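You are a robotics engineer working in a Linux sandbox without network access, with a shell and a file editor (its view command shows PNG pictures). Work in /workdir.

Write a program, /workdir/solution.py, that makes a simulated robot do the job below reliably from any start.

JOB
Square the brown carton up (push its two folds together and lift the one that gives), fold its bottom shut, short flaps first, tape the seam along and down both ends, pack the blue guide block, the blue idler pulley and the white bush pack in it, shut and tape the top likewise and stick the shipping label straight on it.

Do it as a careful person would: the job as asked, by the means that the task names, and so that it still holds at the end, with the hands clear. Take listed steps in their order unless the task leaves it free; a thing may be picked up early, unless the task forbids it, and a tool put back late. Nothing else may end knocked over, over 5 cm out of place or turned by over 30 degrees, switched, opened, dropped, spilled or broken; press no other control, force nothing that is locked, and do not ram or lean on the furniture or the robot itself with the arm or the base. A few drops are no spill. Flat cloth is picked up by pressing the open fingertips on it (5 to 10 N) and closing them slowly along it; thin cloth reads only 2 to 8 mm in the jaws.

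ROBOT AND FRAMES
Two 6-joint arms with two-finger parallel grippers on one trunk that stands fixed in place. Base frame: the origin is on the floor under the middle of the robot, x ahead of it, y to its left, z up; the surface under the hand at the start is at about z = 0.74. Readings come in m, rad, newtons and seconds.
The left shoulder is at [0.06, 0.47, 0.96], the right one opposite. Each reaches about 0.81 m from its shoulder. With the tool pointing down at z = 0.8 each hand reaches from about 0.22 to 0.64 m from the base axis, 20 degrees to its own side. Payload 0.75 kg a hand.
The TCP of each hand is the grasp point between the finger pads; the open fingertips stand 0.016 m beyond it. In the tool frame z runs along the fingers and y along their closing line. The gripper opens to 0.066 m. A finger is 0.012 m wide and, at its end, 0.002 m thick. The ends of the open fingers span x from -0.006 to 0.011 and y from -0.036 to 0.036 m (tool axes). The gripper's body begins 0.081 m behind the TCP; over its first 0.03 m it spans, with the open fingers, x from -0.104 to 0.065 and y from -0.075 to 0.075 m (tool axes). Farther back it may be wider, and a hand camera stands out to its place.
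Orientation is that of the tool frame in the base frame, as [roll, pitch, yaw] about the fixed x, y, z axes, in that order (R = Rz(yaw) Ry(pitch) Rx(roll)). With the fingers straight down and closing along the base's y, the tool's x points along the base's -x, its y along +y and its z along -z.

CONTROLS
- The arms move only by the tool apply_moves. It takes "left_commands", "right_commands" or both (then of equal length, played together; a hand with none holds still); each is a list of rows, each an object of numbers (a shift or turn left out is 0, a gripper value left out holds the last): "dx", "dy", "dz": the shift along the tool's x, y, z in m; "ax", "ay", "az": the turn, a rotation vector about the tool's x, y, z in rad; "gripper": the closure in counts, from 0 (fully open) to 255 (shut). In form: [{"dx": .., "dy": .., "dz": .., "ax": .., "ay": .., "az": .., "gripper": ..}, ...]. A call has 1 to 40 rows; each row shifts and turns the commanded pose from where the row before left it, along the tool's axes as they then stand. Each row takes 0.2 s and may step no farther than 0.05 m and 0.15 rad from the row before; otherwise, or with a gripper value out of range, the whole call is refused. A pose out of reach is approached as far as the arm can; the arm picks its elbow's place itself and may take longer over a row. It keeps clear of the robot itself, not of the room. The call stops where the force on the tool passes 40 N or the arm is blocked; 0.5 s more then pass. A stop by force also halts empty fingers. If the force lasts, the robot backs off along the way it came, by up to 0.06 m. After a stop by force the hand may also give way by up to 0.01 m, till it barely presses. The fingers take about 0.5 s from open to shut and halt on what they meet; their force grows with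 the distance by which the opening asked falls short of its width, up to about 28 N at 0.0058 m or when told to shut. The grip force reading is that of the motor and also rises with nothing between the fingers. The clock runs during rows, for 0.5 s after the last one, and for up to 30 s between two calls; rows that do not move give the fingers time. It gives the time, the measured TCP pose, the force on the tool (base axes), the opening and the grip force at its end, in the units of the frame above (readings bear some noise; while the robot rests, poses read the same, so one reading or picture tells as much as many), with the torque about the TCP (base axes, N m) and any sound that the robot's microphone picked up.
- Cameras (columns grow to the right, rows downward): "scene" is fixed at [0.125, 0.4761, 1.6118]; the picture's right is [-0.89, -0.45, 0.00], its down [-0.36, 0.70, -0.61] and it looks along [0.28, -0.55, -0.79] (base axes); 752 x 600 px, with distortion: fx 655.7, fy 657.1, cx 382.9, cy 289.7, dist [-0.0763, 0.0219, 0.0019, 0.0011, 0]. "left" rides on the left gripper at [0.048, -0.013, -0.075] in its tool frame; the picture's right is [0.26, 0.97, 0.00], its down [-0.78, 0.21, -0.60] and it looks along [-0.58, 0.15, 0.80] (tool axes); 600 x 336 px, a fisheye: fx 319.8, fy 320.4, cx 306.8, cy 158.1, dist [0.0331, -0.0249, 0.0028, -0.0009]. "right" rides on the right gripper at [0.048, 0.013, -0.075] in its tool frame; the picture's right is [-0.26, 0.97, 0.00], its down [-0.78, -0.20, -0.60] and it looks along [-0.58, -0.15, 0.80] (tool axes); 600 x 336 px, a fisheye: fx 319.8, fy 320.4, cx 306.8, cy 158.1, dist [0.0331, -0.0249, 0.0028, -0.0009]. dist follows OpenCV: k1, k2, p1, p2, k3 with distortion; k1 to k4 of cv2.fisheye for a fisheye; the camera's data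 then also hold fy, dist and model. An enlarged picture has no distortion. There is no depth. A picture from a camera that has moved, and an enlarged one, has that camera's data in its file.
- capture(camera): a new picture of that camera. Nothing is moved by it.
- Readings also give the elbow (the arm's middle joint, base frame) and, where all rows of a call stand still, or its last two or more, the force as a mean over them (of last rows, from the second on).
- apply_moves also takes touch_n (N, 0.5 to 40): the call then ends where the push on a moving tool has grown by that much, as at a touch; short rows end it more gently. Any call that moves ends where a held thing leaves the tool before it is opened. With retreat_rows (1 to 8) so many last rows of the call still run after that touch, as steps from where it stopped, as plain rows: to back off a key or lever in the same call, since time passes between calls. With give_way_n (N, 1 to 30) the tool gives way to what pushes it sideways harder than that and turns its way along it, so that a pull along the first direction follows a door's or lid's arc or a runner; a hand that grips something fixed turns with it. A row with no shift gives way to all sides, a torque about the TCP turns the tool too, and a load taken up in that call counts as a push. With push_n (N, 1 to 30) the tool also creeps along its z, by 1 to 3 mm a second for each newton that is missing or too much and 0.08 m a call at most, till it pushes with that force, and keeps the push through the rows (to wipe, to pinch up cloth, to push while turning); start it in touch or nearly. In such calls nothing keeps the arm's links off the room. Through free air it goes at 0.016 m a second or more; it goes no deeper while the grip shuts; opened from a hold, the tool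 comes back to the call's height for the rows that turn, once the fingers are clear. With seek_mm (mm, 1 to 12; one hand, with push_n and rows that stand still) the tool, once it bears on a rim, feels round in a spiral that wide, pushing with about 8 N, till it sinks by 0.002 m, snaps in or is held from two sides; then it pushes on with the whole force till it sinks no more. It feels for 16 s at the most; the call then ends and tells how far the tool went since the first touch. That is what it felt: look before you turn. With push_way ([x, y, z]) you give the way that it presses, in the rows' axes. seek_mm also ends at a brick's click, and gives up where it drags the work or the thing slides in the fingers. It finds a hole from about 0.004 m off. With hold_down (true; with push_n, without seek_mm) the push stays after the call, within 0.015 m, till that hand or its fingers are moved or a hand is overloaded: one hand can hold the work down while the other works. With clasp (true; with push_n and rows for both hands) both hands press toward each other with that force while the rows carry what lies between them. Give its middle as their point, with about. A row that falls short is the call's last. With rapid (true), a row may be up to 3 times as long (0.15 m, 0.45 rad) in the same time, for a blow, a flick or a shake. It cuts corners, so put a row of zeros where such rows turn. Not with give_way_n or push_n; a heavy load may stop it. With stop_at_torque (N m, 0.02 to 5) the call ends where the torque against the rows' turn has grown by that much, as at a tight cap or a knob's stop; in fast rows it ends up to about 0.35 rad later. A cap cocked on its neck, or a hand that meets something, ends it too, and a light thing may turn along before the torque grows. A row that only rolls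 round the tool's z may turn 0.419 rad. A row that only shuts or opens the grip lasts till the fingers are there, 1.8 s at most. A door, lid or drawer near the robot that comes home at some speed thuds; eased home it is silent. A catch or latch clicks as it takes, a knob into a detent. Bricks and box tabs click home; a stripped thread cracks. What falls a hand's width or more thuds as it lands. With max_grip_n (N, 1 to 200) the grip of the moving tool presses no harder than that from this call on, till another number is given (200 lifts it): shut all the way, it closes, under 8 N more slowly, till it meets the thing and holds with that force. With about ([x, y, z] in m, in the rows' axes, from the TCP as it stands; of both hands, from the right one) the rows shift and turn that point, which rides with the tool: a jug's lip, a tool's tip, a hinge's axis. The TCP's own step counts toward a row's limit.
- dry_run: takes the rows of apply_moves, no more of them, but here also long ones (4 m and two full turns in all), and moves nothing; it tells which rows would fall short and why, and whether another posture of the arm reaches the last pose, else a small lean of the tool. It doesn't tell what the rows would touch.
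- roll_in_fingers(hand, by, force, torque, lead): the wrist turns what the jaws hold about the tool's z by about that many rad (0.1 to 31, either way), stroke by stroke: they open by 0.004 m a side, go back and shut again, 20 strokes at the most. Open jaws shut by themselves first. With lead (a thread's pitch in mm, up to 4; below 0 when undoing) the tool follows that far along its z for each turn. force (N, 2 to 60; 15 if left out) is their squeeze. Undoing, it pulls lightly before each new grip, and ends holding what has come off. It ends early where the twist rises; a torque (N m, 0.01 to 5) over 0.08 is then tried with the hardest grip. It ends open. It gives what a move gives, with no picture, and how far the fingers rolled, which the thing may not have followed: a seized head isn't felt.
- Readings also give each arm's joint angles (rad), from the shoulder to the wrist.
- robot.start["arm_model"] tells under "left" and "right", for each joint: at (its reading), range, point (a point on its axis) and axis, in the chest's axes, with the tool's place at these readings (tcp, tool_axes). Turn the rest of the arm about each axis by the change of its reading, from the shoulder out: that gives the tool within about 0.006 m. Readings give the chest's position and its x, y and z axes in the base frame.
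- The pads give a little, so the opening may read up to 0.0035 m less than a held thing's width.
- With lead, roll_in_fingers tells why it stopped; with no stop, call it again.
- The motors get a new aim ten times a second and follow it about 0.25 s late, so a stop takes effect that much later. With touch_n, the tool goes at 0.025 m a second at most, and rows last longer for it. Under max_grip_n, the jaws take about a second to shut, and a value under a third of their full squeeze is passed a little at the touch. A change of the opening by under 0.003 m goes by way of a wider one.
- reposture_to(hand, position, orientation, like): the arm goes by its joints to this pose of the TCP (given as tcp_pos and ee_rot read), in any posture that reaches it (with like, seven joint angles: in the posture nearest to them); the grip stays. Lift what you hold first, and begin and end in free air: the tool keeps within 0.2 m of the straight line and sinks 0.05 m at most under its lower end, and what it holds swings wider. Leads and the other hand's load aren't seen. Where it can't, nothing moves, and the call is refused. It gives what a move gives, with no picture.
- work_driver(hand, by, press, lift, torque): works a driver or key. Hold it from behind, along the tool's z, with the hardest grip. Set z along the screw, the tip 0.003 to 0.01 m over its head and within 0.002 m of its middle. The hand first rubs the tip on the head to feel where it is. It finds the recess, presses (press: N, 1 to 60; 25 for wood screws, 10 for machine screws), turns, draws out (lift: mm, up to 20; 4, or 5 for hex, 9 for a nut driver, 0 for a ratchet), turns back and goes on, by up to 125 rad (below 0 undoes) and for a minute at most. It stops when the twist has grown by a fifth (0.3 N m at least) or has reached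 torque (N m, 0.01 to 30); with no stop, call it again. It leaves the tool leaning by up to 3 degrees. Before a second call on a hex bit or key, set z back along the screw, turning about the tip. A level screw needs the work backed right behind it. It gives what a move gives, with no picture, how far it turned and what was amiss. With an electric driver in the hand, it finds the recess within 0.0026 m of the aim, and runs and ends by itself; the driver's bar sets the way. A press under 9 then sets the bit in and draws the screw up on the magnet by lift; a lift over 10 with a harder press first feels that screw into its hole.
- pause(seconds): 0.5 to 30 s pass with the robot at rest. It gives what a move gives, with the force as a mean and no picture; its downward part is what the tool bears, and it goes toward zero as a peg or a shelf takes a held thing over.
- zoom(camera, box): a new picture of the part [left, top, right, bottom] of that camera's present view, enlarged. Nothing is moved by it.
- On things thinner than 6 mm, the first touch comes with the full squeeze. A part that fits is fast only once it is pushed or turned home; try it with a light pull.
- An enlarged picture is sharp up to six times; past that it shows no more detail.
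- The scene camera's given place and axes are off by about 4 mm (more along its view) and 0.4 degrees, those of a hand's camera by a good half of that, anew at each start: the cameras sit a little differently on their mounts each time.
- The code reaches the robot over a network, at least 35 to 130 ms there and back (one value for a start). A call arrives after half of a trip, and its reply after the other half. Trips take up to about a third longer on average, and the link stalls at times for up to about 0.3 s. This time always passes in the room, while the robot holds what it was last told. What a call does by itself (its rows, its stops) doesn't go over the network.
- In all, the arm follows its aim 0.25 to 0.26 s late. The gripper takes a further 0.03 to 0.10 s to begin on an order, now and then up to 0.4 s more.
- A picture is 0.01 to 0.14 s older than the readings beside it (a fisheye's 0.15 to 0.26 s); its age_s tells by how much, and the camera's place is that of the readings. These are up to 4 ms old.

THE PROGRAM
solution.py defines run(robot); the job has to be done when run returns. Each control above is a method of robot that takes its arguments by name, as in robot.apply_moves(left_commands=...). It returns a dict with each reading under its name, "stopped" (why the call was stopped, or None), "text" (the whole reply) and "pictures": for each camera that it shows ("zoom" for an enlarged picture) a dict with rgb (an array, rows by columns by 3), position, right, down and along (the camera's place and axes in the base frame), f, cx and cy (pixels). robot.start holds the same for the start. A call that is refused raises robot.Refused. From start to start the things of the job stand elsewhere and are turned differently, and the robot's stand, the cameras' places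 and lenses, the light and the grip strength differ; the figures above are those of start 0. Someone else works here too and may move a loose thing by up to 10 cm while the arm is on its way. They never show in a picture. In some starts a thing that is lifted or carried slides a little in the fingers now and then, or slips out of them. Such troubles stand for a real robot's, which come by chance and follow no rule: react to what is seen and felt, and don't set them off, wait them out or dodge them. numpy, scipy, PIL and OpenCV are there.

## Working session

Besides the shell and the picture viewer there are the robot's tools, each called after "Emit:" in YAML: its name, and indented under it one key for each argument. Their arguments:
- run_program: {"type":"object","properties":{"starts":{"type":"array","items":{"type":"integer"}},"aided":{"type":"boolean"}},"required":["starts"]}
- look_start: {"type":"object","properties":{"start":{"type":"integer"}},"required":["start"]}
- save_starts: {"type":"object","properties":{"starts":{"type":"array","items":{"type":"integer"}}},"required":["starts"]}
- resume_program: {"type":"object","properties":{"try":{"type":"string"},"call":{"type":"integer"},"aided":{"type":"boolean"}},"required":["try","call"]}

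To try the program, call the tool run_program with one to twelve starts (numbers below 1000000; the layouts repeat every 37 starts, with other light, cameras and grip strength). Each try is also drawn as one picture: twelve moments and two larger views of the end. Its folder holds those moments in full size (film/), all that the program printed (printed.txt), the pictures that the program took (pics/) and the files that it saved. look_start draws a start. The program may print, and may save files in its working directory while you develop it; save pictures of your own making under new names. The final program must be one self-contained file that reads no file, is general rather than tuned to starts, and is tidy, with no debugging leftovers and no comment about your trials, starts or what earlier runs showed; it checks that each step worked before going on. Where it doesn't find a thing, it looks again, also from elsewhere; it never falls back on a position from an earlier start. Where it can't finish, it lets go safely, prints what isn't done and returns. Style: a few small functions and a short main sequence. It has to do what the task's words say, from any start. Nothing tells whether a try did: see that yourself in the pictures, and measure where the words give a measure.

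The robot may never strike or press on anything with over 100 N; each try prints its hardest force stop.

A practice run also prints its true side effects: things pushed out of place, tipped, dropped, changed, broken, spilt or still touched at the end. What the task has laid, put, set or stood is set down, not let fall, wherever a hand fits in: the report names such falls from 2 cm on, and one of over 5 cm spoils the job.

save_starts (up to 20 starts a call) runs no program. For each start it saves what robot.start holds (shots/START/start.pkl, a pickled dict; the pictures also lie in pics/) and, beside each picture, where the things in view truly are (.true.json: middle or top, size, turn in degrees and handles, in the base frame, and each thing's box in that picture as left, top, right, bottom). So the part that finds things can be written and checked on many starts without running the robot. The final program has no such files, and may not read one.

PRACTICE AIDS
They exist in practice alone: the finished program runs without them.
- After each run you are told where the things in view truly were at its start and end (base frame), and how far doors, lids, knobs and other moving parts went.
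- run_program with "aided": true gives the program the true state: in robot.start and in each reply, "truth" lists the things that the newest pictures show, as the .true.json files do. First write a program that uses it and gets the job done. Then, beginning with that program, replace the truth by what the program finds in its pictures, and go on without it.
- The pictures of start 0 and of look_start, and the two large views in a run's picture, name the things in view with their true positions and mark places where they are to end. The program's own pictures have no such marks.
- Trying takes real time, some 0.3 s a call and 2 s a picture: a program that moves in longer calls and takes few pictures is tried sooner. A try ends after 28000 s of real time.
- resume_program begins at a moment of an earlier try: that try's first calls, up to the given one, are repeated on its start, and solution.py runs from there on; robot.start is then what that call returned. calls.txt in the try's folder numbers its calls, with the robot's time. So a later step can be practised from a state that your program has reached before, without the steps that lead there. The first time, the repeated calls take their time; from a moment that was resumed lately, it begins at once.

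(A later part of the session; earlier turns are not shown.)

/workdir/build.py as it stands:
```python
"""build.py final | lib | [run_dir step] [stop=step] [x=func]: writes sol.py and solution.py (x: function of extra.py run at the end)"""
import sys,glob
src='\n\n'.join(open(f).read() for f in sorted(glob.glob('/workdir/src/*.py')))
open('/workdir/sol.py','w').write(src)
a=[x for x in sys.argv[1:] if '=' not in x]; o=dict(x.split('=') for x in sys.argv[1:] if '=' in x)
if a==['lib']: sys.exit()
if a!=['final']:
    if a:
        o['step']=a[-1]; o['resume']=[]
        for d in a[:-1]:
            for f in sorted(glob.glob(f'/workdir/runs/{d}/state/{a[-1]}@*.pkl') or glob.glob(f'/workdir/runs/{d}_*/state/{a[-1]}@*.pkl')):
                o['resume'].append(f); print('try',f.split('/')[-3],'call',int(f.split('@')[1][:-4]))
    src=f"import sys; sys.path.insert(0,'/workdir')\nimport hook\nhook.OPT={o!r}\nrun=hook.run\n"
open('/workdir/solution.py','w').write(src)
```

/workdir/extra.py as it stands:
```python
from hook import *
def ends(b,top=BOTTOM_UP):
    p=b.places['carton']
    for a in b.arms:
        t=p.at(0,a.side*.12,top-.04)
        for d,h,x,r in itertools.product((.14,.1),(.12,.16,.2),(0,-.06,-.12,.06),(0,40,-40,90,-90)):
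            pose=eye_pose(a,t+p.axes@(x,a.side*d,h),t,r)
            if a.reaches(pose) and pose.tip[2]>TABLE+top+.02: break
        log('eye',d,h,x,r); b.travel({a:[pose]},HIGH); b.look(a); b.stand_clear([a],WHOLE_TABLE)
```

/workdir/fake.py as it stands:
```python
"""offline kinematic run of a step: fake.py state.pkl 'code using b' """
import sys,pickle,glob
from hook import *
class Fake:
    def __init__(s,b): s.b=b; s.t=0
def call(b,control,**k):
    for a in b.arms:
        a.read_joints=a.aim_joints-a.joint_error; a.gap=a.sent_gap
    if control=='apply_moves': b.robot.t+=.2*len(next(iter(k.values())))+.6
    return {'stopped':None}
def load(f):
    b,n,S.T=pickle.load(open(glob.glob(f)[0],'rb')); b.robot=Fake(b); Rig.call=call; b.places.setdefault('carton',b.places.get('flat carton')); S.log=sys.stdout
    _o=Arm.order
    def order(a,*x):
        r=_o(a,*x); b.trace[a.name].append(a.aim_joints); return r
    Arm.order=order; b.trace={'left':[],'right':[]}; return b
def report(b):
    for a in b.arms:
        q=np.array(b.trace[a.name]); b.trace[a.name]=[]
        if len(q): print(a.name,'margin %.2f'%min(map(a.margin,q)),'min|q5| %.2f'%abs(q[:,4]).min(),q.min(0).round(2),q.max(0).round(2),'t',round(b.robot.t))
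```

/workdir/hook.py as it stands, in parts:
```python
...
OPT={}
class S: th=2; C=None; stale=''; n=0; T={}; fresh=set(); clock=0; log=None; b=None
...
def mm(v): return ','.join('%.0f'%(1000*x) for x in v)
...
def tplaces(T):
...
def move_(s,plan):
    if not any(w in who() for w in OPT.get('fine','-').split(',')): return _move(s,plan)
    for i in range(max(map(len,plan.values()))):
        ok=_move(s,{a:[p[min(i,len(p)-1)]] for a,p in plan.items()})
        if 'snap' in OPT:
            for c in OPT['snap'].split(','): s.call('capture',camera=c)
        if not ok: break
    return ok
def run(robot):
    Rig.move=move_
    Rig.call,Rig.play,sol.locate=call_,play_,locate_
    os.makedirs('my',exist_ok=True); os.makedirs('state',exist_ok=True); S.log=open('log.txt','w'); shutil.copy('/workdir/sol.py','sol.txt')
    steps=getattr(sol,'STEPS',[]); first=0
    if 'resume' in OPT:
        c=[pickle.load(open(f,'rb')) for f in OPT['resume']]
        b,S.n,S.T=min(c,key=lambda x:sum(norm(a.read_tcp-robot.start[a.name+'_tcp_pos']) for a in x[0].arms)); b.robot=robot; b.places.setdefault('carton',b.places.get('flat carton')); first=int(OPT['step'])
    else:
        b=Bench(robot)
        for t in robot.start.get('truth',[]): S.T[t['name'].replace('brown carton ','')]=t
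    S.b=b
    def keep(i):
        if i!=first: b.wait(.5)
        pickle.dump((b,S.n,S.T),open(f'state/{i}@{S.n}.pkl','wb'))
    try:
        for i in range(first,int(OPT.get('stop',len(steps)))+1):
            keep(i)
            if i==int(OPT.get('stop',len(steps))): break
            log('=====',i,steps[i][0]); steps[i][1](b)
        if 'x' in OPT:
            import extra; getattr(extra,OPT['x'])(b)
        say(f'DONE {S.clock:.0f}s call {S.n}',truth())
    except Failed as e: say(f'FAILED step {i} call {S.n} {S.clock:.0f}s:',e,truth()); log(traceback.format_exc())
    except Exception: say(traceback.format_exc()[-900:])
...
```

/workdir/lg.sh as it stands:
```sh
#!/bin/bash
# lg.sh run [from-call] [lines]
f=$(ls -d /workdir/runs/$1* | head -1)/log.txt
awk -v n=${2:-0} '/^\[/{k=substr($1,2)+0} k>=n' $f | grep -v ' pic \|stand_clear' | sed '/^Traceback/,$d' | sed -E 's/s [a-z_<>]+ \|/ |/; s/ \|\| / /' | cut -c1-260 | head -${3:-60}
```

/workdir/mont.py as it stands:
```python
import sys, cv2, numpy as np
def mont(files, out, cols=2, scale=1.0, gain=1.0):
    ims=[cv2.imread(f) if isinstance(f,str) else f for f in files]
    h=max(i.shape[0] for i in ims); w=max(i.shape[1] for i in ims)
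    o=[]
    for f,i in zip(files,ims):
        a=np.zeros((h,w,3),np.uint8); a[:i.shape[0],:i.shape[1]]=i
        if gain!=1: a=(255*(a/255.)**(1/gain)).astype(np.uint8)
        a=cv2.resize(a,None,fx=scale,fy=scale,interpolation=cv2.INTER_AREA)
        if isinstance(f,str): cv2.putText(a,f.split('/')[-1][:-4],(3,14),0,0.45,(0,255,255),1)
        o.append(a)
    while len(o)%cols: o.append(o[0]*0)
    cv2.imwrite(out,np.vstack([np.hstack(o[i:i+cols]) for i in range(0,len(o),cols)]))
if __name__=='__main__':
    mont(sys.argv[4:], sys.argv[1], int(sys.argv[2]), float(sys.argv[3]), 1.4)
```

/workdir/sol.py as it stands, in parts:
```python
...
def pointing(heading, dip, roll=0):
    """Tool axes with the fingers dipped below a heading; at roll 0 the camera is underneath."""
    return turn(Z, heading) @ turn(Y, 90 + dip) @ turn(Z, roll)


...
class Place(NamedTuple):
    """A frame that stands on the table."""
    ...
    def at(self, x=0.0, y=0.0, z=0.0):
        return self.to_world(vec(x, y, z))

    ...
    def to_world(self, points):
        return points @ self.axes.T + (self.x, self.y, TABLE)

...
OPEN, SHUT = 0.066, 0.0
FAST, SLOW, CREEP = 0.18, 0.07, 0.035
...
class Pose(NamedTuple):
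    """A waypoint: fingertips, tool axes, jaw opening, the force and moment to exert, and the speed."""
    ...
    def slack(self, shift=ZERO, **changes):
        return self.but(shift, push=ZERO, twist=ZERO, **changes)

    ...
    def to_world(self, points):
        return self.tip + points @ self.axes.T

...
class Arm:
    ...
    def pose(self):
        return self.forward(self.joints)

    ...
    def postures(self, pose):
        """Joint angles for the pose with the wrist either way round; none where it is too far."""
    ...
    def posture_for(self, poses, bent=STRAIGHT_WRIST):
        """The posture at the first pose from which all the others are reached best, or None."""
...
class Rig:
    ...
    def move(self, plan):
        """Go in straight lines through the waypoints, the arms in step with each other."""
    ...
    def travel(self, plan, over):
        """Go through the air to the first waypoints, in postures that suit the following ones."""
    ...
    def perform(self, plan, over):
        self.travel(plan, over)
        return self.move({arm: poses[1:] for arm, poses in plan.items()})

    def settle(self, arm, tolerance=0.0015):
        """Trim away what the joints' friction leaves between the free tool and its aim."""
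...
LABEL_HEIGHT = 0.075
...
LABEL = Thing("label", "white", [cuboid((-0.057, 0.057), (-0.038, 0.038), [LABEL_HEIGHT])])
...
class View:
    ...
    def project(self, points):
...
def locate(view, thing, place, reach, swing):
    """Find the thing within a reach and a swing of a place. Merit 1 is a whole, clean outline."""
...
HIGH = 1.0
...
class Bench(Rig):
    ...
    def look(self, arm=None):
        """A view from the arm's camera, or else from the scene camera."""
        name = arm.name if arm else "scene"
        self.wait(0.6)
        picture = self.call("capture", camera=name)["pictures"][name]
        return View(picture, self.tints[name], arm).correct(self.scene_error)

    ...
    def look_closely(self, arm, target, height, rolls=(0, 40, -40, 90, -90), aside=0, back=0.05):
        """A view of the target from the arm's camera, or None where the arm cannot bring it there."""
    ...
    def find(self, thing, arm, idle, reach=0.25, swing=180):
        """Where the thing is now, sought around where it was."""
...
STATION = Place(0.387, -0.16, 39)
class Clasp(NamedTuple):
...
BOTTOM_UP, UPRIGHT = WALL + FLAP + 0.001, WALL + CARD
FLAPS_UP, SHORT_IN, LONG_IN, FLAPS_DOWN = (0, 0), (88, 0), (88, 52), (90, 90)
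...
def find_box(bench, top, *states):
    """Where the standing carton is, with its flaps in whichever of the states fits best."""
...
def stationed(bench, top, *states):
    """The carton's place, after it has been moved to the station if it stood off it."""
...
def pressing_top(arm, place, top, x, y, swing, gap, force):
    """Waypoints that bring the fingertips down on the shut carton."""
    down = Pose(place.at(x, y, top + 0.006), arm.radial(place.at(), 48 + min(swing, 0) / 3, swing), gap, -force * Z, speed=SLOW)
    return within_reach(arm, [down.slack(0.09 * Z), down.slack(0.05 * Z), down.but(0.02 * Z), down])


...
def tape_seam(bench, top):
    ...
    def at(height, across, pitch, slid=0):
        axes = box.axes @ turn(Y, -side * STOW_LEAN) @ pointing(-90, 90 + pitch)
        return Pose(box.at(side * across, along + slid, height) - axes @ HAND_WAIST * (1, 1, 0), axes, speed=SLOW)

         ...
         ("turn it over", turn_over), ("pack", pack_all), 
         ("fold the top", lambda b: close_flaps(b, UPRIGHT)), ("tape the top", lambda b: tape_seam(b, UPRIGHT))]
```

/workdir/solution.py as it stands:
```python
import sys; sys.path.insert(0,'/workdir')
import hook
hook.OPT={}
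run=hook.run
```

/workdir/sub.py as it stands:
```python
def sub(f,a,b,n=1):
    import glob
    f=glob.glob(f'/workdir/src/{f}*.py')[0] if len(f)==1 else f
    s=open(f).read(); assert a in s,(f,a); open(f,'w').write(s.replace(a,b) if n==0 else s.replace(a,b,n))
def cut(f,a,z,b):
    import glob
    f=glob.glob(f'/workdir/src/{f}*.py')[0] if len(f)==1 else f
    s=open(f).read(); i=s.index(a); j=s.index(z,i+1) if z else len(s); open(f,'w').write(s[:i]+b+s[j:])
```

Emit:
run_program:
  starts: [0,22,29,32]
  aided: true

```text
start 0: the program ran to its end; ended at 925 s after 379 calls; force stops 0; side effects: none; picture: runs/089_start0/film.png
truly, at the start (base frame, m): brown carton middle [0.42, -0.065, 0.742], turned -90.0 degrees; blue guide block middle [0.428, 0.128, 0.754], turned 54.0 degrees; brown carton inside top [0.375, -0.065, 0.828], turned -90.0 degrees; blue idler pulley middle [0.288, 0.258, 0.753], turned -99.0 degrees; white bush pack middle [0.464, 0.295, 0.755], turned 99.0 degrees; shipping label middle [0.535, 0.17, 0.815], turned -90.0 degrees; brown carton front bottom flap middle [0.326, -0.065, 0.742], turned to 0.0 degrees (shut 90.0, open 0.0); brown carton left bottom flap middle [0.33, -0.03, 0.749], turned to 0.0 degrees (shut 90.0, open 0.0); brown carton back bottom flap middle [0.326, -0.235, 0.752], turned to 0.0 degrees (shut 90.0, open 0.0); label feeder middle [0.561, 0.17, 0.777], turned -90.0 degrees; brown carton left wall middle [0.42, -0.03, 0.749], turned to 2.0 degrees (shut 90.0, open 0.0); brown carton back wall middle [0.42, -0.235, 0.752], turned to 178.0 degrees (shut 90.0, open 0.0); brown carton front top flap middle [0.514, -0.065, 0.742], turned to 0.0 degrees (shut 90.0, open 0.0); brown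 carton left top flap middle [0.51, -0.03, 0.749], turned to 0.0 degrees (shut 90.0, open 0.0); brown carton back top flap middle [0.514, -0.235, 0.752], turned to 0.0 degrees (shut 90.0, open 0.0); red tape gun middle [0.434, -0.486, 0.769], turned 10.0 degrees
truly, at the end (base frame, m): brown carton middle [0.47, -0.101, 0.792], turned -51.0 degrees; shipping label middle [0.535, 0.17, 0.815], turned -90.0 degrees; red tape gun middle [0.488, -0.611, 0.769], turned 0.0 degrees; label feeder middle [0.561, 0.17, 0.777], turned -90.0 degrees
truly, parts that move: brown carton front bottom flap turns from 90 (shut) to 0 (open) degrees: 0 at the start, 0 to 90.3 on the way, 90 at the end; brown carton left bottom flap turns from 90 (shut) to 0 (open) degrees: 0 at the start, 0 to 146.3 on the way, 89.7 at the end; brown carton back bottom flap turns from 90 (shut) to 0 (open) degrees: 0 at the start, -0.2 to 90.3 on the way, 90 at the end; brown carton left wall turns from 90 (shut) to 0 (open) degrees: 2 at the start, 2 to 133.4 on the way, 88.7 at the end; brown carton back wall turns from 90 (shut) to 0 (open) degrees: 178 at the start, 46.6 to 178 on the way, 91.3 at the end; brown carton front top flap turns from 90 (shut) to 0 (open) degrees: 0 at the start, 0 to 90.3 on the way, 90.3 at the end; brown carton left top flap turns from 90 (shut) to 0 (open) degrees: 0 at the start, 0 to 147.5 on the way, 90.1 at the end; brown carton back top flap turns from 90 (shut) to 0 (open) degrees: 0 at the start, -1.3 to 90.3 on the way, 90.1 at the end
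  ! call 269 stow<pack stopped in row 10 (left hand): the held thing left the tool; the commanded pose is now the measured one {'heard': 'thud'}
DONE 925s call 379 C? 404,-158,792 y39 up90 p-0 w89

start 22: the program ran to its end; ended at 383 s after 187 calls; force stops 0; side effects: none; picture: runs/089_start22/film.png
truly, at the start (base frame, m): brown carton middle [0.483, -0.27, 0.742], turned -101.0 degrees; blue guide block middle [0.423, -0.068, 0.754], turned -90.0 degrees; brown carton inside top [0.439, -0.262, 0.828], turned -101.0 degrees; blue idler pulley middle [0.286, -0.126, 0.753], turned -55.0 degrees; white bush pack middle [0.298, 0.075, 0.755], turned -11.0 degrees; shipping label middle [0.504, 0.071, 0.815], turned -92.0 degrees; brown carton back wall middle [0.451, -0.437, 0.752], turned to 178.0 degrees (shut 90.0, open 0.0); brown carton back bottom flap middle [0.359, -0.419, 0.752], turned to 0.0 degrees (shut 90.0, open 0.0); brown carton front bottom flap middle [0.391, -0.252, 0.742], turned to 0.0 degrees (shut 90.0, open 0.0); brown carton back top flap middle [0.543, -0.455, 0.752], turned to 0.0 degrees (shut 90.0, open 0.0); brown carton left wall middle [0.49, -0.236, 0.749], turned to 2.0 degrees (shut 90.0, open 0.0); brown carton left bottom flap middle [0.402, -0.218, 0.749], turned to 0.0 degrees (shut 90.0, open 0.0); brown carton front top flap middle [0.575, -0.288, 0.742], turned to 0.0 degrees (shut 90.0, open 0.0); brown carton left top flap middle [0.578, -0.253, 0.749], turned to 0.0 degrees (shut 90.0, open 0.0); leaflet middle [0.723, -0.323, 0.873], turned -105.0 degrees; label feeder middle [0.53, 0.07, 0.777], turned -92.0 degrees
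truly, at the end (base frame, m): brown carton middle [0.483, -0.27, 0.742], turned -101.0 degrees; blue guide block middle [0.417, 0.234, 0.754], turned 91.0 degrees; brown carton inside top [0.439, -0.262, 0.828], turned -101.0 degrees; blue idler pulley middle [0.557, 0.221, 0.753], turned -93.0 degrees; white bush pack middle [0.295, 0.221, 0.755], turned 0.0 degrees; shipping label middle [0.504, 0.071, 0.815], turned -92.0 degrees; brown carton left bottom flap middle [0.402, -0.218, 0.749], turned to 0.0 degrees (shut 90.0, open 0.0); brown carton front bottom flap middle [0.391, -0.252, 0.742], turned to 0.0 degrees (shut 90.0, open 0.0); brown carton left wall middle [0.49, -0.236, 0.749], turned to 2.0 degrees (shut 90.0, open 0.0); brown carton back bottom flap middle [0.359, -0.419, 0.752], turned to 0.0 degrees (shut 90.0, open 0.0); brown carton left top flap middle [0.578, -0.253, 0.749], turned to 0.0 degrees (shut 90.0, open 0.0); brown carton back wall middle [0.451, -0.437, 0.752], turned to 178.0 degrees (shut 90.0, open 0.0); brown carton front top flap middle [0.575, -0.288, 0.742], turned to 0.0 degrees (shut 90.0, open 0.0); brown carton right bottom flap middle [0.356, -0.454, 0.745], turned to -0.0 degrees (shut 90.0, open 0.0); brown carton back top flap middle [0.543, -0.455, 0.752], turned to 0.0 degrees (shut 90.0, open 0.0); leaflet middle [0.723, -0.323, 0.873], turned -105.0 degrees
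truly, parts that move: brown carton back wall turns from 90 (shut) to 0 (open) degrees: 178 at the start, 178 to 178 on the way, 178 at the end; brown carton back bottom flap turns from 90 (shut) to 0 (open) degrees: 0 at the start, 0 to 0 on the way, 0 at the end; brown carton front bottom flap turns from 90 (shut) to 0 (open) degrees: 0 at the start, 0 to 0 on the way, 0 at the end; brown carton back top flap turns from 90 (shut) to 0 (open) degrees: 0 at the start, 0 to 0 on the way, 0 at the end; brown carton left wall turns from 90 (shut) to 0 (open) degrees: 2 at the start, 2 to 2 on the way, 2 at the end; brown carton left bottom flap turns from 90 (shut) to 0 (open) degrees: 0 at the start, 0 to 0 on the way, 0 at the end; brown carton front top flap turns from 90 (shut) to 0 (open) degrees: 0 at the start, 0 to 0 on the way, 0 at the end; brown carton left top flap turns from 90 (shut) to 0 (open) degrees: 0 at the start, 0 to 0 on the way, 0 at the end
FAILED step 4 call 187 383s: the flat carton cannot be lined up C 467,-354,747 y-11 up0 p-0 w2

start 29: the program ran to its end; ended at 222 s after 129 calls; force stops 0; side effects: none; picture: runs/089_start29/film.png
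truly, at the start (base frame, m): brown carton middle [0.402, -0.255, 0.742], turned -61.0 degrees; blue guide block middle [0.496, 0.026, 0.754], turned -53.0 degrees; brown carton inside top [0.363, -0.276, 0.828], turned -61.0 degrees; blue idler pulley middle [0.406, 0.129, 0.753], turned -1.0 degrees; white bush pack middle [0.51, 0.188, 0.755], turned -49.0 degrees; shipping label middle [0.656, -0.092, 0.815], turned -85.0 degrees; brown carton back wall middle [0.484, -0.404, 0.752], turned to 178.0 degrees (shut 90.0, open 0.0); brown carton back bottom flap middle [0.401, -0.449, 0.752], turned to 0.0 degrees (shut 90.0, open 0.0); brown carton front bottom flap middle [0.32, -0.3, 0.742], turned to 0.0 degrees (shut 90.0, open 0.0); brown carton left wall middle [0.385, -0.224, 0.749], turned to 2.0 degrees (shut 90.0, open 0.0); brown carton left bottom flap middle [0.306, -0.267, 0.749], turned to 0.0 degrees (shut 90.0, open 0.0); brown carton back top flap middle [0.566, -0.359, 0.752], turned to 0.0 degrees (shut 90.0, open 0.0); brown carton left top flap middle [0.464, -0.181, 0.749], turned to 0.0 degrees (shut 90.0, open 0.0); brown carton front top flap middle [0.485, -0.21, 0.742], turned to 0.0 degrees (shut 90.0, open 0.0); red tape gun middle [0.532, -0.61, 0.769], turned 26.0 degrees; label feeder middle [0.682, -0.089, 0.777], turned -85.0 degrees
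truly, at the end (base frame, m): brown carton middle [0.402, -0.255, 0.742], turned -61.0 degrees; blue guide block middle [0.57, 0.209, 0.766], turned -88.0 degrees; brown carton inside top [0.363, -0.276, 0.828], turned -61.0 degrees; blue idler pulley middle [0.453, 0.219, 0.753], turned 59.0 degrees; white bush pack middle [0.334, 0.219, 0.755], turned -1.0 degrees; shipping label middle [0.656, -0.092, 0.815], turned -85.0 degrees; brown carton front bottom flap middle [0.32, -0.3, 0.742], turned to 0.0 degrees (shut 90.0, open 0.0); brown carton back bottom flap middle [0.401, -0.449, 0.752], turned to 0.0 degrees (shut 90.0, open 0.0); brown carton left bottom flap middle [0.306, -0.267, 0.749], turned to 0.0 degrees (shut 90.0, open 0.0); brown carton back wall middle [0.484, -0.404, 0.752], turned to 178.0 degrees (shut 90.0, open 0.0); brown carton left wall middle [0.385, -0.224, 0.749], turned to 2.0 degrees (shut 90.0, open 0.0); brown carton left top flap middle [0.464, -0.181, 0.749], turned to 0.0 degrees (shut 90.0, open 0.0); brown carton front top flap middle [0.485, -0.21, 0.742], turned to 0.0 degrees (shut 90.0, open 0.0); brown carton back top flap middle [0.566, -0.359, 0.752], turned to 0.0 degrees (shut 90.0, open 0.0); red tape gun middle [0.532, -0.61, 0.769], turned 26.0 degrees
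truly, parts that move: brown carton back wall turns from 90 (shut) to 0 (open) degrees: 178 at the start, 178 to 178 on the way, 178 at the end; brown carton back bottom flap turns from 90 (shut) to 0 (open) degrees: 0 at the start, 0 to 0 on the way, 0 at the end; brown carton front bottom flap turns from 90 (shut) to 0 (open) degrees: 0 at the start, 0 to 0 on the way, 0 at the end; brown carton left wall turns from 90 (shut) to 0 (open) degrees: 2 at the start, 2 to 2 on the way, 2 at the end; brown carton left bottom flap turns from 90 (shut) to 0 (open) degrees: 0 at the start, 0 to 0 on the way, 0 at the end; brown carton back top flap turns from 90 (shut) to 0 (open) degrees: 0 at the start, 0 to 0 on the way, 0 at the end; brown carton left top flap turns from 90 (shut) to 0 (open) degrees: 0 at the start, 0 to 0 on the way, 0 at the end; brown carton front top flap turns from 90 (shut) to 0 (open) degrees: 0 at the start, 0 to 0 on the way, 0 at the end
  ! call 111 set_aside<make_room stopped in row 6 (left hand): the held thing left the tool; the commanded pose is now the measured one {'heard': 'thud'}
FAILED step 2 call 129 222s: the guide block is not to be seen C 443,-329,747 y29 up0 p-0 w2

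start 32: the program ran to its end; ended at 936 s after 405 calls; force stops 1, the hardest at 40 N; side effects: none; picture: runs/089_start32/film.png
truly, at the start (base frame, m): blue guide block middle [0.37, 0.022, 0.754], turned -171.0 degrees; brown carton inside top [0.475, -0.165, 0.828], turned -90.0 degrees; blue idler pulley middle [0.392, 0.155, 0.753], turned -173.0 degrees; white bush pack middle [0.544, 0.018, 0.755], turned 31.0 degrees; shipping label middle [0.635, 0.07, 0.815], turned -90.0 degrees; brown carton back bottom flap middle [0.426, -0.335, 0.752], turned to 0.0 degrees (shut 90.0, open 0.0); brown carton front bottom flap middle [0.426, -0.165, 0.742], turned to 0.0 degrees (shut 90.0, open 0.0); brown carton left bottom flap middle [0.43, -0.13, 0.749], turned to 0.0 degrees (shut 90.0, open 0.0); brown carton back wall middle [0.52, -0.335, 0.752], turned to 178.0 degrees (shut 90.0, open 0.0); brown carton left wall middle [0.52, -0.13, 0.749], turned to 2.0 degrees (shut 90.0, open 0.0); label feeder middle [0.661, 0.07, 0.777], turned -90.0 degrees; brown carton back top flap middle [0.614, -0.335, 0.752], turned to 0.0 degrees (shut 90.0, open 0.0); brown carton front top flap middle [0.614, -0.165, 0.742], turned to 0.0 degrees (shut 90.0, open 0.0); brown carton left top flap middle [0.61, -0.13, 0.749], turned to 0.0 degrees (shut 90.0, open 0.0)
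truly, at the end (base frame, m): brown carton middle [0.461, -0.104, 0.792], turned -52.0 degrees; blue idler pulley middle [0.398, -0.221, 0.76], turned -102.0 degrees; white bush pack middle [0.359, -0.172, 0.761], turned 127.0 degrees; shipping label middle [0.635, 0.07, 0.815], turned -90.0 degrees; red tape gun middle [0.483, -0.615, 0.769], turned 1.0 degrees
truly, parts that move: brown carton back bottom flap turns from 90 (shut) to 0 (open) degrees: 0 at the start, 0 to 90.4 on the way, 90 at the end; brown carton front bottom flap turns from 90 (shut) to 0 (open) degrees: 0 at the start, -0.1 to 90.3 on the way, 90 at the end; brown carton left bottom flap turns from 90 (shut) to 0 (open) degrees: 0 at the start, 0 to 148.5 on the way, 89.8 at the end; brown carton back wall turns from 90 (shut) to 0 (open) degrees: 178 at the start, 45.4 to 178 on the way, 91.3 at the end; brown carton left wall turns from 90 (shut) to 0 (open) degrees: 2 at the start, 2 to 134.6 on the way, 88.7 at the end; brown carton back top flap turns from 90 (shut) to 0 (open) degrees: 0 at the start, -0.8 to 90.3 on the way, 53.4 at the end; brown carton front top flap turns from 90 (shut) to 0 (open) degrees: 0 at the start, -0.4 to 90.3 on the way, 53.3 at the end; brown carton left top flap turns from 90 (shut) to 0 (open) degrees: 0 at the start, 0 to 148.6 on the way, 90.5 at the end
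  ! call 392 follows<roll_tape stopped in row 24 (left hand): the force on the tool passed its limit at 40 N (the readings are from after the stop); the commanded pose is now the measured one {'heard': 'rip'}
DONE 936s call 405 C? 394,-159,792 y38 up90 p-0 w89
```

```bash
cd /workdir; ls runs/089_start0/state runs/089_start32/state; python3 - <<'E'
import cv2,glob,numpy as np
a=cv2.imread(sorted(glob.glob('runs/089_start0/my/*scene.png'))[-1])
b=cv2.resize(a[100:280,140:320],None,fx=3.33,fy=3.33,interpolation=cv2.INTER_CUBIC)
b=cv2.resize(b,(600,600))
cv2.imwrite('tmp/a.png',np.hstack([a,b]))
E
python3 -c "
import json,glob
for f in glob.glob('shots/0/pics/*scene*.true.json'):
    d=json.load(open(f)); d=d if isinstance(d,list) else d['things']
    for t in d:
        if 'label' in t['name']: print(t)"
```

```text
runs/089_start0/state:
0@0.pkl
10@301.pkl
11@336.pkl
12@379.pkl
1@47.pkl
2@61.pkl
3@82.pkl
4@92.pkl
5@125.pkl
6@133.pkl
7@159.pkl
8@200.pkl
9@211.pkl

runs/089_start32/state:
0@0.pkl
10@331.pkl
11@372.pkl
12@405.pkl
1@44.pkl
2@58.pkl
3@117.pkl
4@134.pkl
5@167.pkl
6@175.pkl
7@201.pkl
8@242.pkl
9@253.pkl
{'name': 'shipping label', 'centre': [0.535, 0.17, 0.815], 'size': [0.076, 0.114, 0.0], 'yaw': -90.0, 'tilt': 0, 'foot_top_z': [0.814, 0.816], 'box': [184, 366, 273, 391]}
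{'name': 'label feeder', 'centre': [0.561, 0.17, 0.777], 'size': [0.12, 0.118, 0.075], 'yaw': -90.0, 'tilt': 0, 'foot_top_z': [0.74, 0.815], 'box': [151, 356, 266, 442]}
```

View /workdir/tmp/a.png

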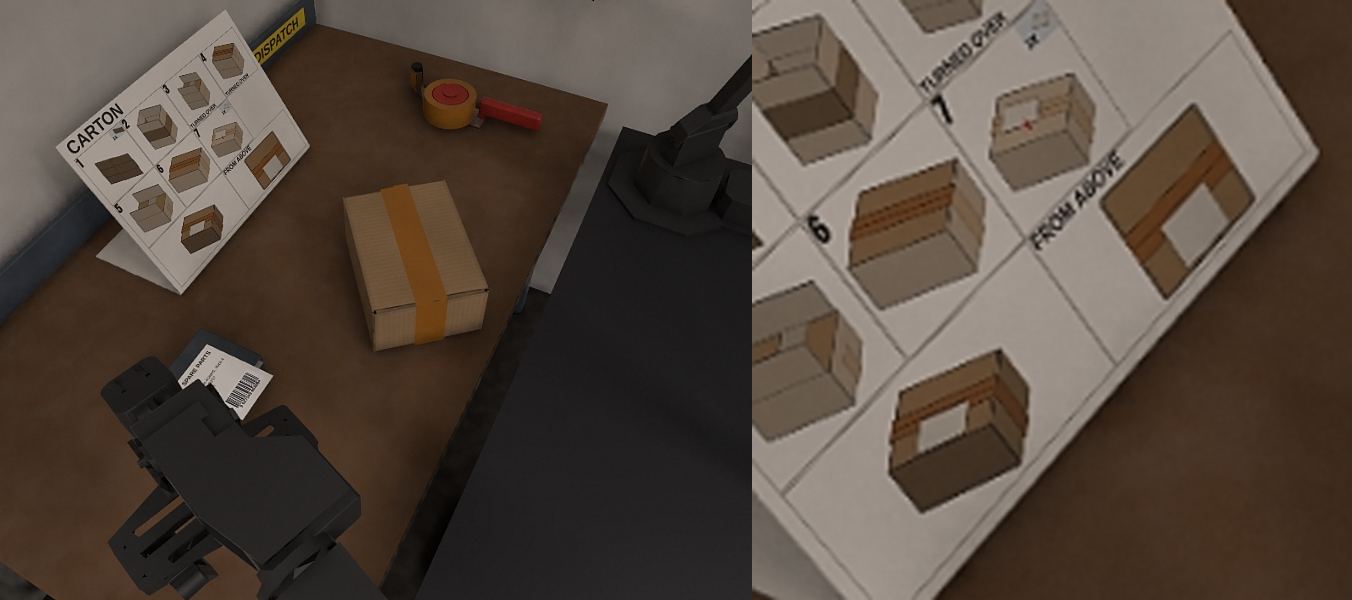

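```bash
cd /workdir && cat > src/j_label.py <<'E'
# ------------------------------------------------------------------ the label

LABEL_PINCH, LABEL_OFFSET = -0.045, 0.04


def pinching(place, height, roll, dip, gap=SHUT, back=0, speed=CREEP):
    """The left hand with one finger over and one under the near end of the label, when that lies at the place."""
    return Pose(place.at(LABEL_PINCH - back, 0, height), pointing(place.yaw, dip, roll), gap, speed=speed)


def take_label(bench, roll):
    arm = bench.left
    place = bench.find(LABEL, arm, [arm], 0.25, 60)
    place, merit = locate(bench.look_closely(arm, place.at(z=LABEL_HEIGHT), 0.2), LABEL, place, 0.02, 10)
    way = [pinching(place, LABEL_HEIGHT + up, roll, 20, *rest) for up, *rest in
           ((0.1, 0.03, 0.05), (0.012, 0.03, 0.035, SLOW), (0, 0.03), (0,), (0,), (0,), (0.02, SHUT, 0.005), (0.06, SHUT, 0.01), (0.15, SHUT, 0.01, SLOW))]
    bench.travel({arm: way}, HIGH)
    bench.move({arm: way[:2]})
    bench.settle(arm)
    bench.move({arm: way[2:]})


def stick_label(bench):
    take_label(bench, 90)
E
python3 - <<'E'
from sub import *
sub('z','tape_seam(b, UPRIGHT))]','tape_seam(b, UPRIGHT)), ("label", stick_label)]')
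sub('hook.py',"for c in OPT['snap'].split(','): s.call('capture',camera=c)","for c in OPT['snap'].split(','): peek(s,getattr(s,c[1:]).pose.to_world(.03*Z)) if c[0]=='z' else s.call('capture',camera=c)")
sub('hook.py','def run(robot):','''def peek(b,point,half=70):
    if not hasattr(S,'v'): S.v=b.look()
    r,c=S.v.project(point); r,c=int(np.clip(r,half,599-half)),int(np.clip(c,half,751-half))
    p=b.call('zoom',camera='scene',box=[c-half,r-half,c+half,r+half])['pictures']['zoom']
    cv2.imwrite(f'my/{S.n:03d}_zoom.png',cv2.resize(p['rgb'][:,:,::-1],(400,400),interpolation=cv2.INTER_AREA))
def run(robot):''')
E
python3 build.py 089_start0 12 fine=take_label snap=zleft,left
cat > tmp/lab.py <<'E'
import sys; sys.path.insert(0,'/workdir')
from fake import *
import json
b=load('runs/089_start0/state/12@*')
for n in range(37):
    T={}
    for f in glob.glob(f'shots/{n}/pics/*.true.json'):
        d=json.load(open(f)); T.update({t['name']:t for t in (d if isinstance(d,list) else d['things'])})
    p=tplaces(T)['label']; o=''
    for roll in 90,-90:
        q=b.left.posture_for([pinching(p,.175,roll,20,0,.05),pinching(p,.075,roll,20),pinching(p,.22,roll,20)])
        o+=' -' if q is None else ' '+str(q[3:].round(1))
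    print(n,mm(p[:2]),round(p.yaw),o,end=' ;')
for roll in 90,-90:
  for x in .04,-.04:
    print(roll,x,b.left.postures(pinching(Place(*STATION.at(x)[:2],STATION.yaw-90),.11,roll,28)))
E
python3 tmp/lab.py
```

```text
try 089_start0 call 379
0 535,170 0  [ 1.8  1.  -0.8] [1.8 1.  2.3] ;1 543,147 -6  [ 1.9  0.9 -0.9] [-1.3 -0.9 -0.9] ;2 646,90 15  [ 1.3  1.2 -0.3] [-1.8 -1.2 -0.3] ;3 576,68 12  [ 1.4  1.2 -0.4] [-1.8 -1.2 -0.4] ;4 589,118 -35  [ 0.1 -0.6  1.5] [ 0.1 -0.6 -1.6] ;5 529,192 8  [ 1.6  1.1 -0.8] [1.6 1.1 2.3] ;6 585,70 0  [ 1.6  1.  -0.6] [-1.6 -1.  -0.6] ;7 585,120 0  [ 1.7  0.9 -0.7] [-1.4 -0.9 -0.7] ;8 527,203 -5  [ 2.   0.9 -1. ] [-1.2 -0.9 -1. ] ;9 583,36 -8  [ 1.7  0.8 -0.6] [-1.4 -0.8 -0.6] ;10 634,123 -15  [ 2.2  0.6 -1. ] [-0.9 -0.6 -1. ] ;11 535,70 0  [ 1.6  1.  -0.6] [1.6 1.  2.5] ;12 609,112 18  [ 1.3  1.2 -0.4] [-1.8 -1.2 -0.4] ;13 546,100 20  [ 1.3  1.4 -0.5] [1.3 1.4 2.7] ;14 535,170 0  [ 1.8  1.  -0.8] [1.8 1.  2.3] ;15 614,207 -29  [ 0.2 -0.6  1.4] [ 0.2 -0.6 -1.7] ;16 585,170 0  [ 1.8  0.9 -0.8] [-1.3 -0.9 -0.8] ;17 587,93 -31  [-0.3 -0.5  1.8] [-0.3 -0.5 -1.4] ;18 565,106 -12  [ 2.   0.8 -0.9] [-1.1 -0.8 -0.9] ;19 591,191 -6  [ 2.1  0.8 -1. ] [-1.1 -0.8 -1. ] ;20 610,32 -1  [ 1.5  0.9 -0.4] [-1.6 -0.9 -0.4] ;21 587,147 -14  [ 2.2  0.7 -1. ] [-0.9 -0.7 -1. ] ;22 504,71 -2  [ 1.6  1.  -0.7] [1.6 1.  2.5] ;23 535,120 0  [ 1.7  1.  -0.7] [1.7 1.  2.4] ;24 535,170 0  [ 1.8  1.  -0.8] [1.8 1.  2.3] ;25 597,90 33  - - ;26 569,80 13  [ 1.4  1.2 -0.5] [1.4 1.2 2.7] ;27 543,94 -21  [ 2.3  0.7 -1. ] [-0.9 -0.7 -1. ] ;28 585,170 0  [ 1.8  0.9 -0.8] [-1.3 -0.9 -0.8] ;29 656,-92 5  - - ;30 584,81 -9  [ 1.8  0.8 -0.7] [-1.3 -0.8 -0.7] ;31 535,70 0  [ 1.6  1.  -0.6] [1.6 1.  2.5] ;32 635,70 0  [ 1.6  0.9 -0.5] [-1.6 -0.9 -0.5] ;33 591,133 -40  [ 0.4 -0.6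  1.3] [ 0.4 -0.6 -1.8] ;34 585,70 0  [ 1.6  1.  -0.6] [-1.6 -1.  -0.6] ;35 576,240 11  [ 1.7  1.  -0.8] [1.7 1.  2.3] ;36 631,84 -24  [ 2.5  0.5 -1.1] [-0.6 -0.5 -1.1] ;90 0.04 [array([-1.109,  0.72 ,  1.557,  2.383,  0.282, -0.936]), array([-1.109,  0.72 ,  1.557, -0.759, -0.282,  2.205])]
90 -0.04 [array([-1.268,  0.782,  1.428,  1.907,  0.352, -0.54 ]), array([-1.268,  0.782,  1.428, -1.235, -0.352,  2.602])]
-90 0.04 [array([-1.109,  0.72 ,  1.557,  2.383,  0.282,  2.205]), array([-1.109,  0.72 ,  1.557, -0.759, -0.282, -0.936])]
-90 -0.04 [array([-1.268,  0.782,  1.428,  1.907,  0.352,  2.602]), array([-1.268,  0.782,  1.428, -1.235, -0.352, -0.54 ])]
```

Emit:
resume_program:
  try: "089_start0"
  call: 379
  aided: true

```text
start 0: the program ran to its end; ended at 959 s after 42 calls; force stops 0; side effects: ship label is still touched; picture: runs/090_start0/film.png
truly, at the start (base frame, m): brown carton middle [0.42, -0.065, 0.742], turned -90.0 degrees; blue guide block middle [0.428, 0.128, 0.754], turned 54.0 degrees; brown carton inside top [0.375, -0.065, 0.828], turned -90.0 degrees; blue idler pulley middle [0.288, 0.258, 0.753], turned -99.0 degrees; white bush pack middle [0.464, 0.295, 0.755], turned 99.0 degrees; shipping label middle [0.535, 0.17, 0.815], turned -90.0 degrees; brown carton front bottom flap middle [0.326, -0.065, 0.742], turned to 0.0 degrees (shut 90.0, open 0.0); brown carton left bottom flap middle [0.33, -0.03, 0.749], turned to 0.0 degrees (shut 90.0, open 0.0); brown carton back bottom flap middle [0.326, -0.235, 0.752], turned to 0.0 degrees (shut 90.0, open 0.0); label feeder middle [0.561, 0.17, 0.777], turned -90.0 degrees; brown carton left wall middle [0.42, -0.03, 0.749], turned to 2.0 degrees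 (shut 90.0, open 0.0); brown carton back wall middle [0.42, -0.235, 0.752], turned to 178.0 degrees (shut 90.0, open 0.0); brown carton front top flap middle [0.514, -0.065, 0.742], turned to 0.0 degrees (shut 90.0, open 0.0); brown carton left top flap middle [0.51, -0.03, 0.749], turned to 0.0 degrees (shut 90.0, open 0.0); brown carton back top flap middle [0.514, -0.235, 0.752], turned to 0.0 degrees (shut 90.0, open 0.0); red tape gun middle [0.434, -0.486, 0.769], turned 10.0 degrees
truly, at the end (base frame, m): brown carton middle [0.47, -0.101, 0.792], turned -51.0 degrees; shipping label middle [0.512, 0.17, 0.942], turned -90.0 degrees; label feeder middle [0.561, 0.17, 0.777], turned -90.0 degrees; brown carton left top flap middle [0.354, -0.096, 0.839], turned to 90.1 degrees (shut 90.0, open 0.0); brown carton left wall middle [0.326, -0.063, 0.792], turned to 88.7 degrees (shut 90.0, open 0.0); brown carton front top flap middle [0.436, -0.129, 0.843], turned to 90.3 degrees (shut 90.0, open 0.0); brown carton left bottom flap middle [0.354, -0.096, 0.745], turned to 89.7 degrees (shut 90.0, open 0.0); red tape gun middle [0.488, -0.611, 0.769], turned 0.0 degrees; brown carton back top flap middle [0.371, -0.187, 0.843], turned to 90.1 degrees (shut 90.0, open 0.0); brown carton right top flap middle [0.453, -0.219, 0.839], turned to 90.0 degrees (shut 90.0, open 0.0); brown carton back bottom flap middle [0.371, -0.187, 0.742], turned to 90.0 degrees (shut 90.0, open 0.0); brown carton back wall middle [0.337, -0.214, 0.792], turned to 91.3 degrees (shut 90.0, open 0.0)
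truly, parts that move: brown carton front bottom flap turns from 90 (shut) to 0 (open) degrees: 0 at the start, 0 to 90.3 on the way, 90 at the end; brown carton left bottom flap turns from 90 (shut) to 0 (open) degrees: 0 at the start, 0 to 146.3 on the way, 89.7 at the end; brown carton back bottom flap turns from 90 (shut) to 0 (open) degrees: 0 at the start, -0.2 to 90.3 on the way, 90 at the end; brown carton left wall turns from 90 (shut) to 0 (open) degrees: 2 at the start, 2 to 133.4 on the way, 88.7 at the end; brown carton back wall turns from 90 (shut) to 0 (open) degrees: 178 at the start, 46.6 to 178 on the way, 91.3 at the end; brown carton front top flap turns from 90 (shut) to 0 (open) degrees: 0 at the start, 0 to 90.3 on the way, 90.3 at the end; brown carton left top flap turns from 90 (shut) to 0 (open) degrees: 0 at the start, 0 to 147.5 on the way, 90.1 at the end; brown carton back top flap turns from 90 (shut) to 0 (open) degrees: 0 at the start, -1.3 to 90.3 on the way, 90.1 at the end
DONE 958s call 421 C 403,-157,792 y39 up90 p0 w89 bb90 bt90 fb90 ft90 lb89 lt90 rt90
```

```bash
cd /workdir && ./lg.sh 090 0 30 | cut -c1-150; python3 mont.py tmp/a.png 4 1 $(ls runs/090_start0/my/*zoom.png | tail -8)
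```

```text
===== 12 label
    see label75 534,165 y-0.5 m0.65 ERR -1,-5 y-0.5
[382] 931 | l 482,161,929 e 1,-1,13 f -0,0,1 o66 C 403,-157,792 y39 up90 p0 w89 bb90 bt90 fb90 ft90 lb89 lt90 rt90
    see label75 536,167 y-0.5 m0.96 ERR 1,-3 y-0.5
[385] 939 | l 440,165,921 e -1,-2,6 f -1,2,0 o30 C 403,-157,792 y39 up90 p0 w89 bb90 bt90 fb90 ft90 lb89 lt90 rt90
[386] 940 | l 440,165,921 e -1,-2,6 f -1,1,2 o30 C 403,-157,792 y39 up90 p0 w89 bb90 bt90 fb90 ft90 lb89 lt90 rt90
[391] 944 | l 460,163,837 e 4,-4,10 f -2,2,2 o30 <label 8,3,78 t0> C 403,-157,792 y39 up90 p0 w89 bb90 bt90 fb90 ft90 lb89 lt90 rt90
[394] 945 | l 458,168,828 e 1,1,1 f 1,-1,1 o30 <label 2,12,78 t0> C 403,-157,792 y39 up90 p0 w89 bb90 bt90 fb90 ft90 lb89 lt90 rt90
[397] 946 | l 456,167,827 e -0,0,-0 f 0,1,1 o30 <label 3,14,78 t0> C 403,-157,792 y39 up90 p0 w89 bb90 bt90 fb90 ft90 lb89 lt90 rt90
[400] 948 | l 492,167,817 e 1,-0,2 f -2,2,2 o30 <label 4,12,41 t0> C 403,-157,792 y39 up90 p0 w89 bb90 bt90 fb90 ft90 lb89 lt90 rt90
[403] 949 | l 494,166,820 e 2,-1,5 f -9,7,11 o1 <label 5,12,39 t0> C 403,-157,792 y39 up90 p0 w89 bb90 bt90 fb90 ft90 lb89 lt90 rt90
[406] 950 | l 494,165,821 e 2,-2,6 f -9,6,11 o0 <label 5,12,40 t0> C 403,-157,792 y39 up90 p0 w89 bb90 bt90 fb90 ft90 lb89 lt90 rt90
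[409] 951 | l 494,166,821 e 2,-1,6 f -9,5,12 o0 <label 5,12,40 t0> C 403,-157,792 y39 up90 p0 w89 bb90 bt90 fb90 ft90 lb89 lt90 rt90
[412] 953 | l 486,167,833 e -1,-0,-2 f 3,-3,-4 o0 <label 5,7,42 t12> C 403,-157,792 y39 up90 p0 w89 bb90 bt90 fb90 ft90 lb89 lt90 rt90
[415] 955 | l 480,167,874 e -1,-0,-1 f 2,-3,-3 o0 <label 4,-10,40 t33> C 403,-157,792 y39 up90 p0 w89 bb90 bt90 fb90 ft90 lb89 lt90 rt90
[418] 957 | l 477,167,966 e -5,-0,1 f 0,0,-3 o0 <label 5,-11,40 t32> C 403,-157,792 y39 up90 p0 w89 bb90 bt90 fb90 ft90 lb89 lt90 rt90
DONE 958s call 421 C 403,-157,792 y39 up90 p0 w89 bb90 bt90 fb90 ft90 lb89 lt90 rt90
```

View /workdir/tmp/a.png

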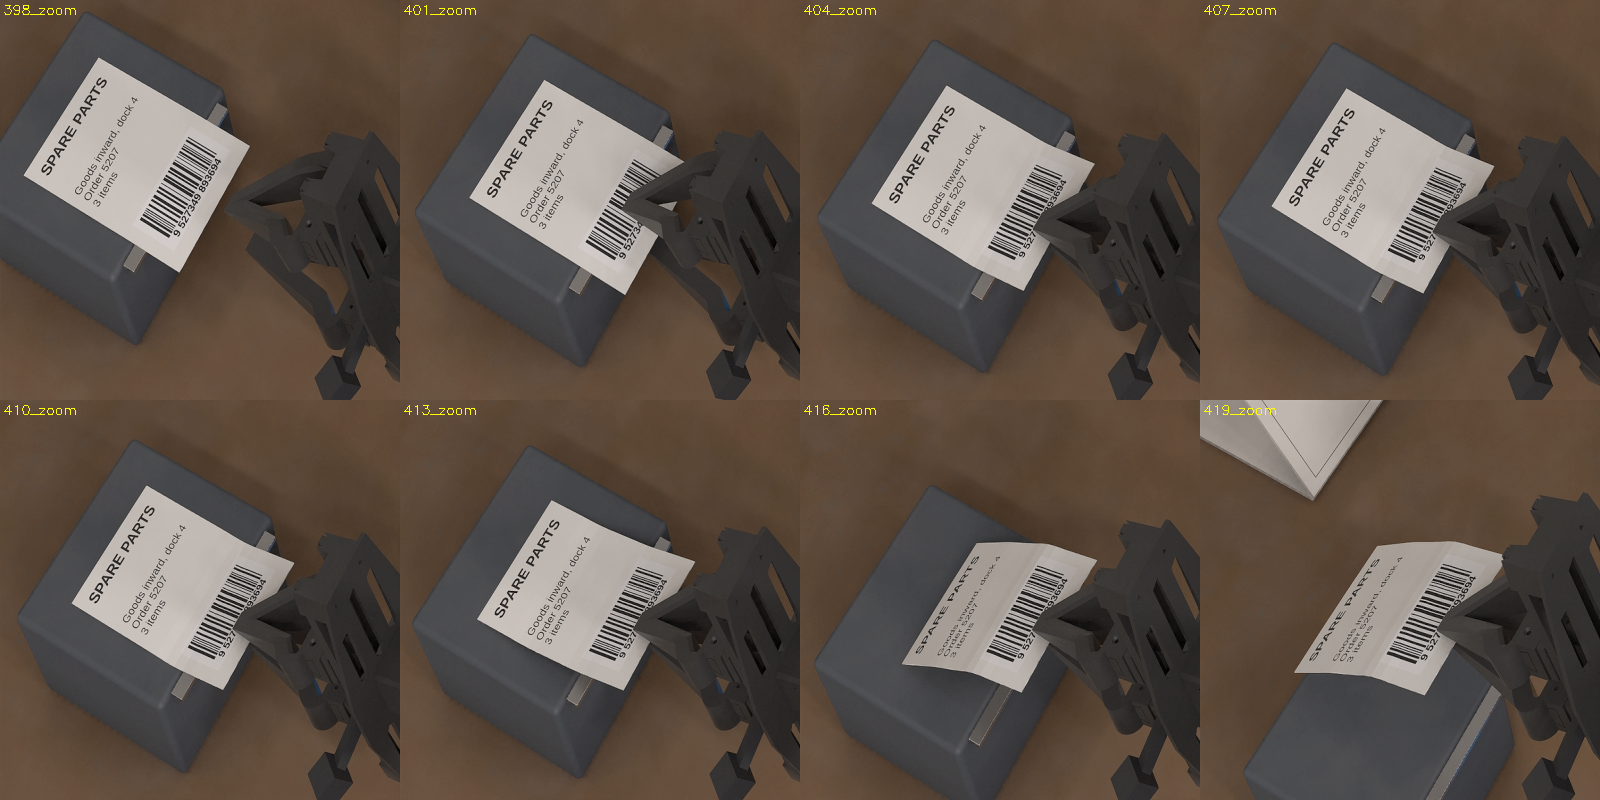

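```bash
cd /workdir && python3 - <<'E'
from sub import *
sub('j','LABEL_PINCH, LABEL_OFFSET = -0.045','LABEL_PINCH, LABEL_OFFSET = -0.047')
sub('j','LABEL_HEIGHT + up,','LABEL_HEIGHT + 0.003 + up,')
cut('j','def stick_label',None,'''def dabbing(arm, box, stops):
    ways = [pressing_top(arm, box, UPRIGHT, LABEL_OFFSET, y, 0, SHUT, 12) for y in stops]
    return [ways[0][0], *(pose for *_, down in ways for pose in (down.slack(0.02 * Z), down, down, down.slack(0.02 * Z))), ways[-1][0]]


def lay_label(bench, box, roll):
    left, right = bench.arms
    place = Place(*box.at(LABEL_OFFSET)[:2], box.yaw - 90)
    way = [pinching(place, UPRIGHT + up, roll, *rest) for up, *rest in
           ((0.13, 20, SHUT, -0.012), (0.08, 20, SHUT, -0.012), (0.05, 20, SHUT, -0.012), (0.03, 22, SHUT, -0.005), (0.007, 27),
            (0.012, 27, 0.012), (0.012, 27, 0.012, 0.04), (0.12, 27, 0.012, 0.06, FAST))]
    bench.travel({left: way}, way[0].tip[2])
    bench.move({left: way[:2]})
    bench.settle(left)
    bench.move({left: way[2:5]})
    first = dabbing(right, box, (-0.04, -0.01))
    bench.perform({right: first[:-2]}, HIGH)
    bench.move({left: way[5:]})
    bench.move({right: first[-2:] + dabbing(right, box, (0.015, 0.045))})


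def stick_label(bench):
    box = stationed(bench, UPRIGHT, FLAPS_DOWN)
    take_label(bench, 90)
    lay_label(bench, box, 90)
    find_box(bench, UPRIGHT, FLAPS_DOWN)
''')
sub('hook.py',"peek(s,getattr(s,c[1:]).pose.to_world(.03*Z))","peek(s,s.places['carton'].at(.03,.02,.11) if c=='zbox' else getattr(s,c[1:]).pose.to_world(.03*Z))")
E
python3 build.py 089_start0 12 fine=lay_label snap=zbox,left,right
```

```text
try 089_start0 call 379
```

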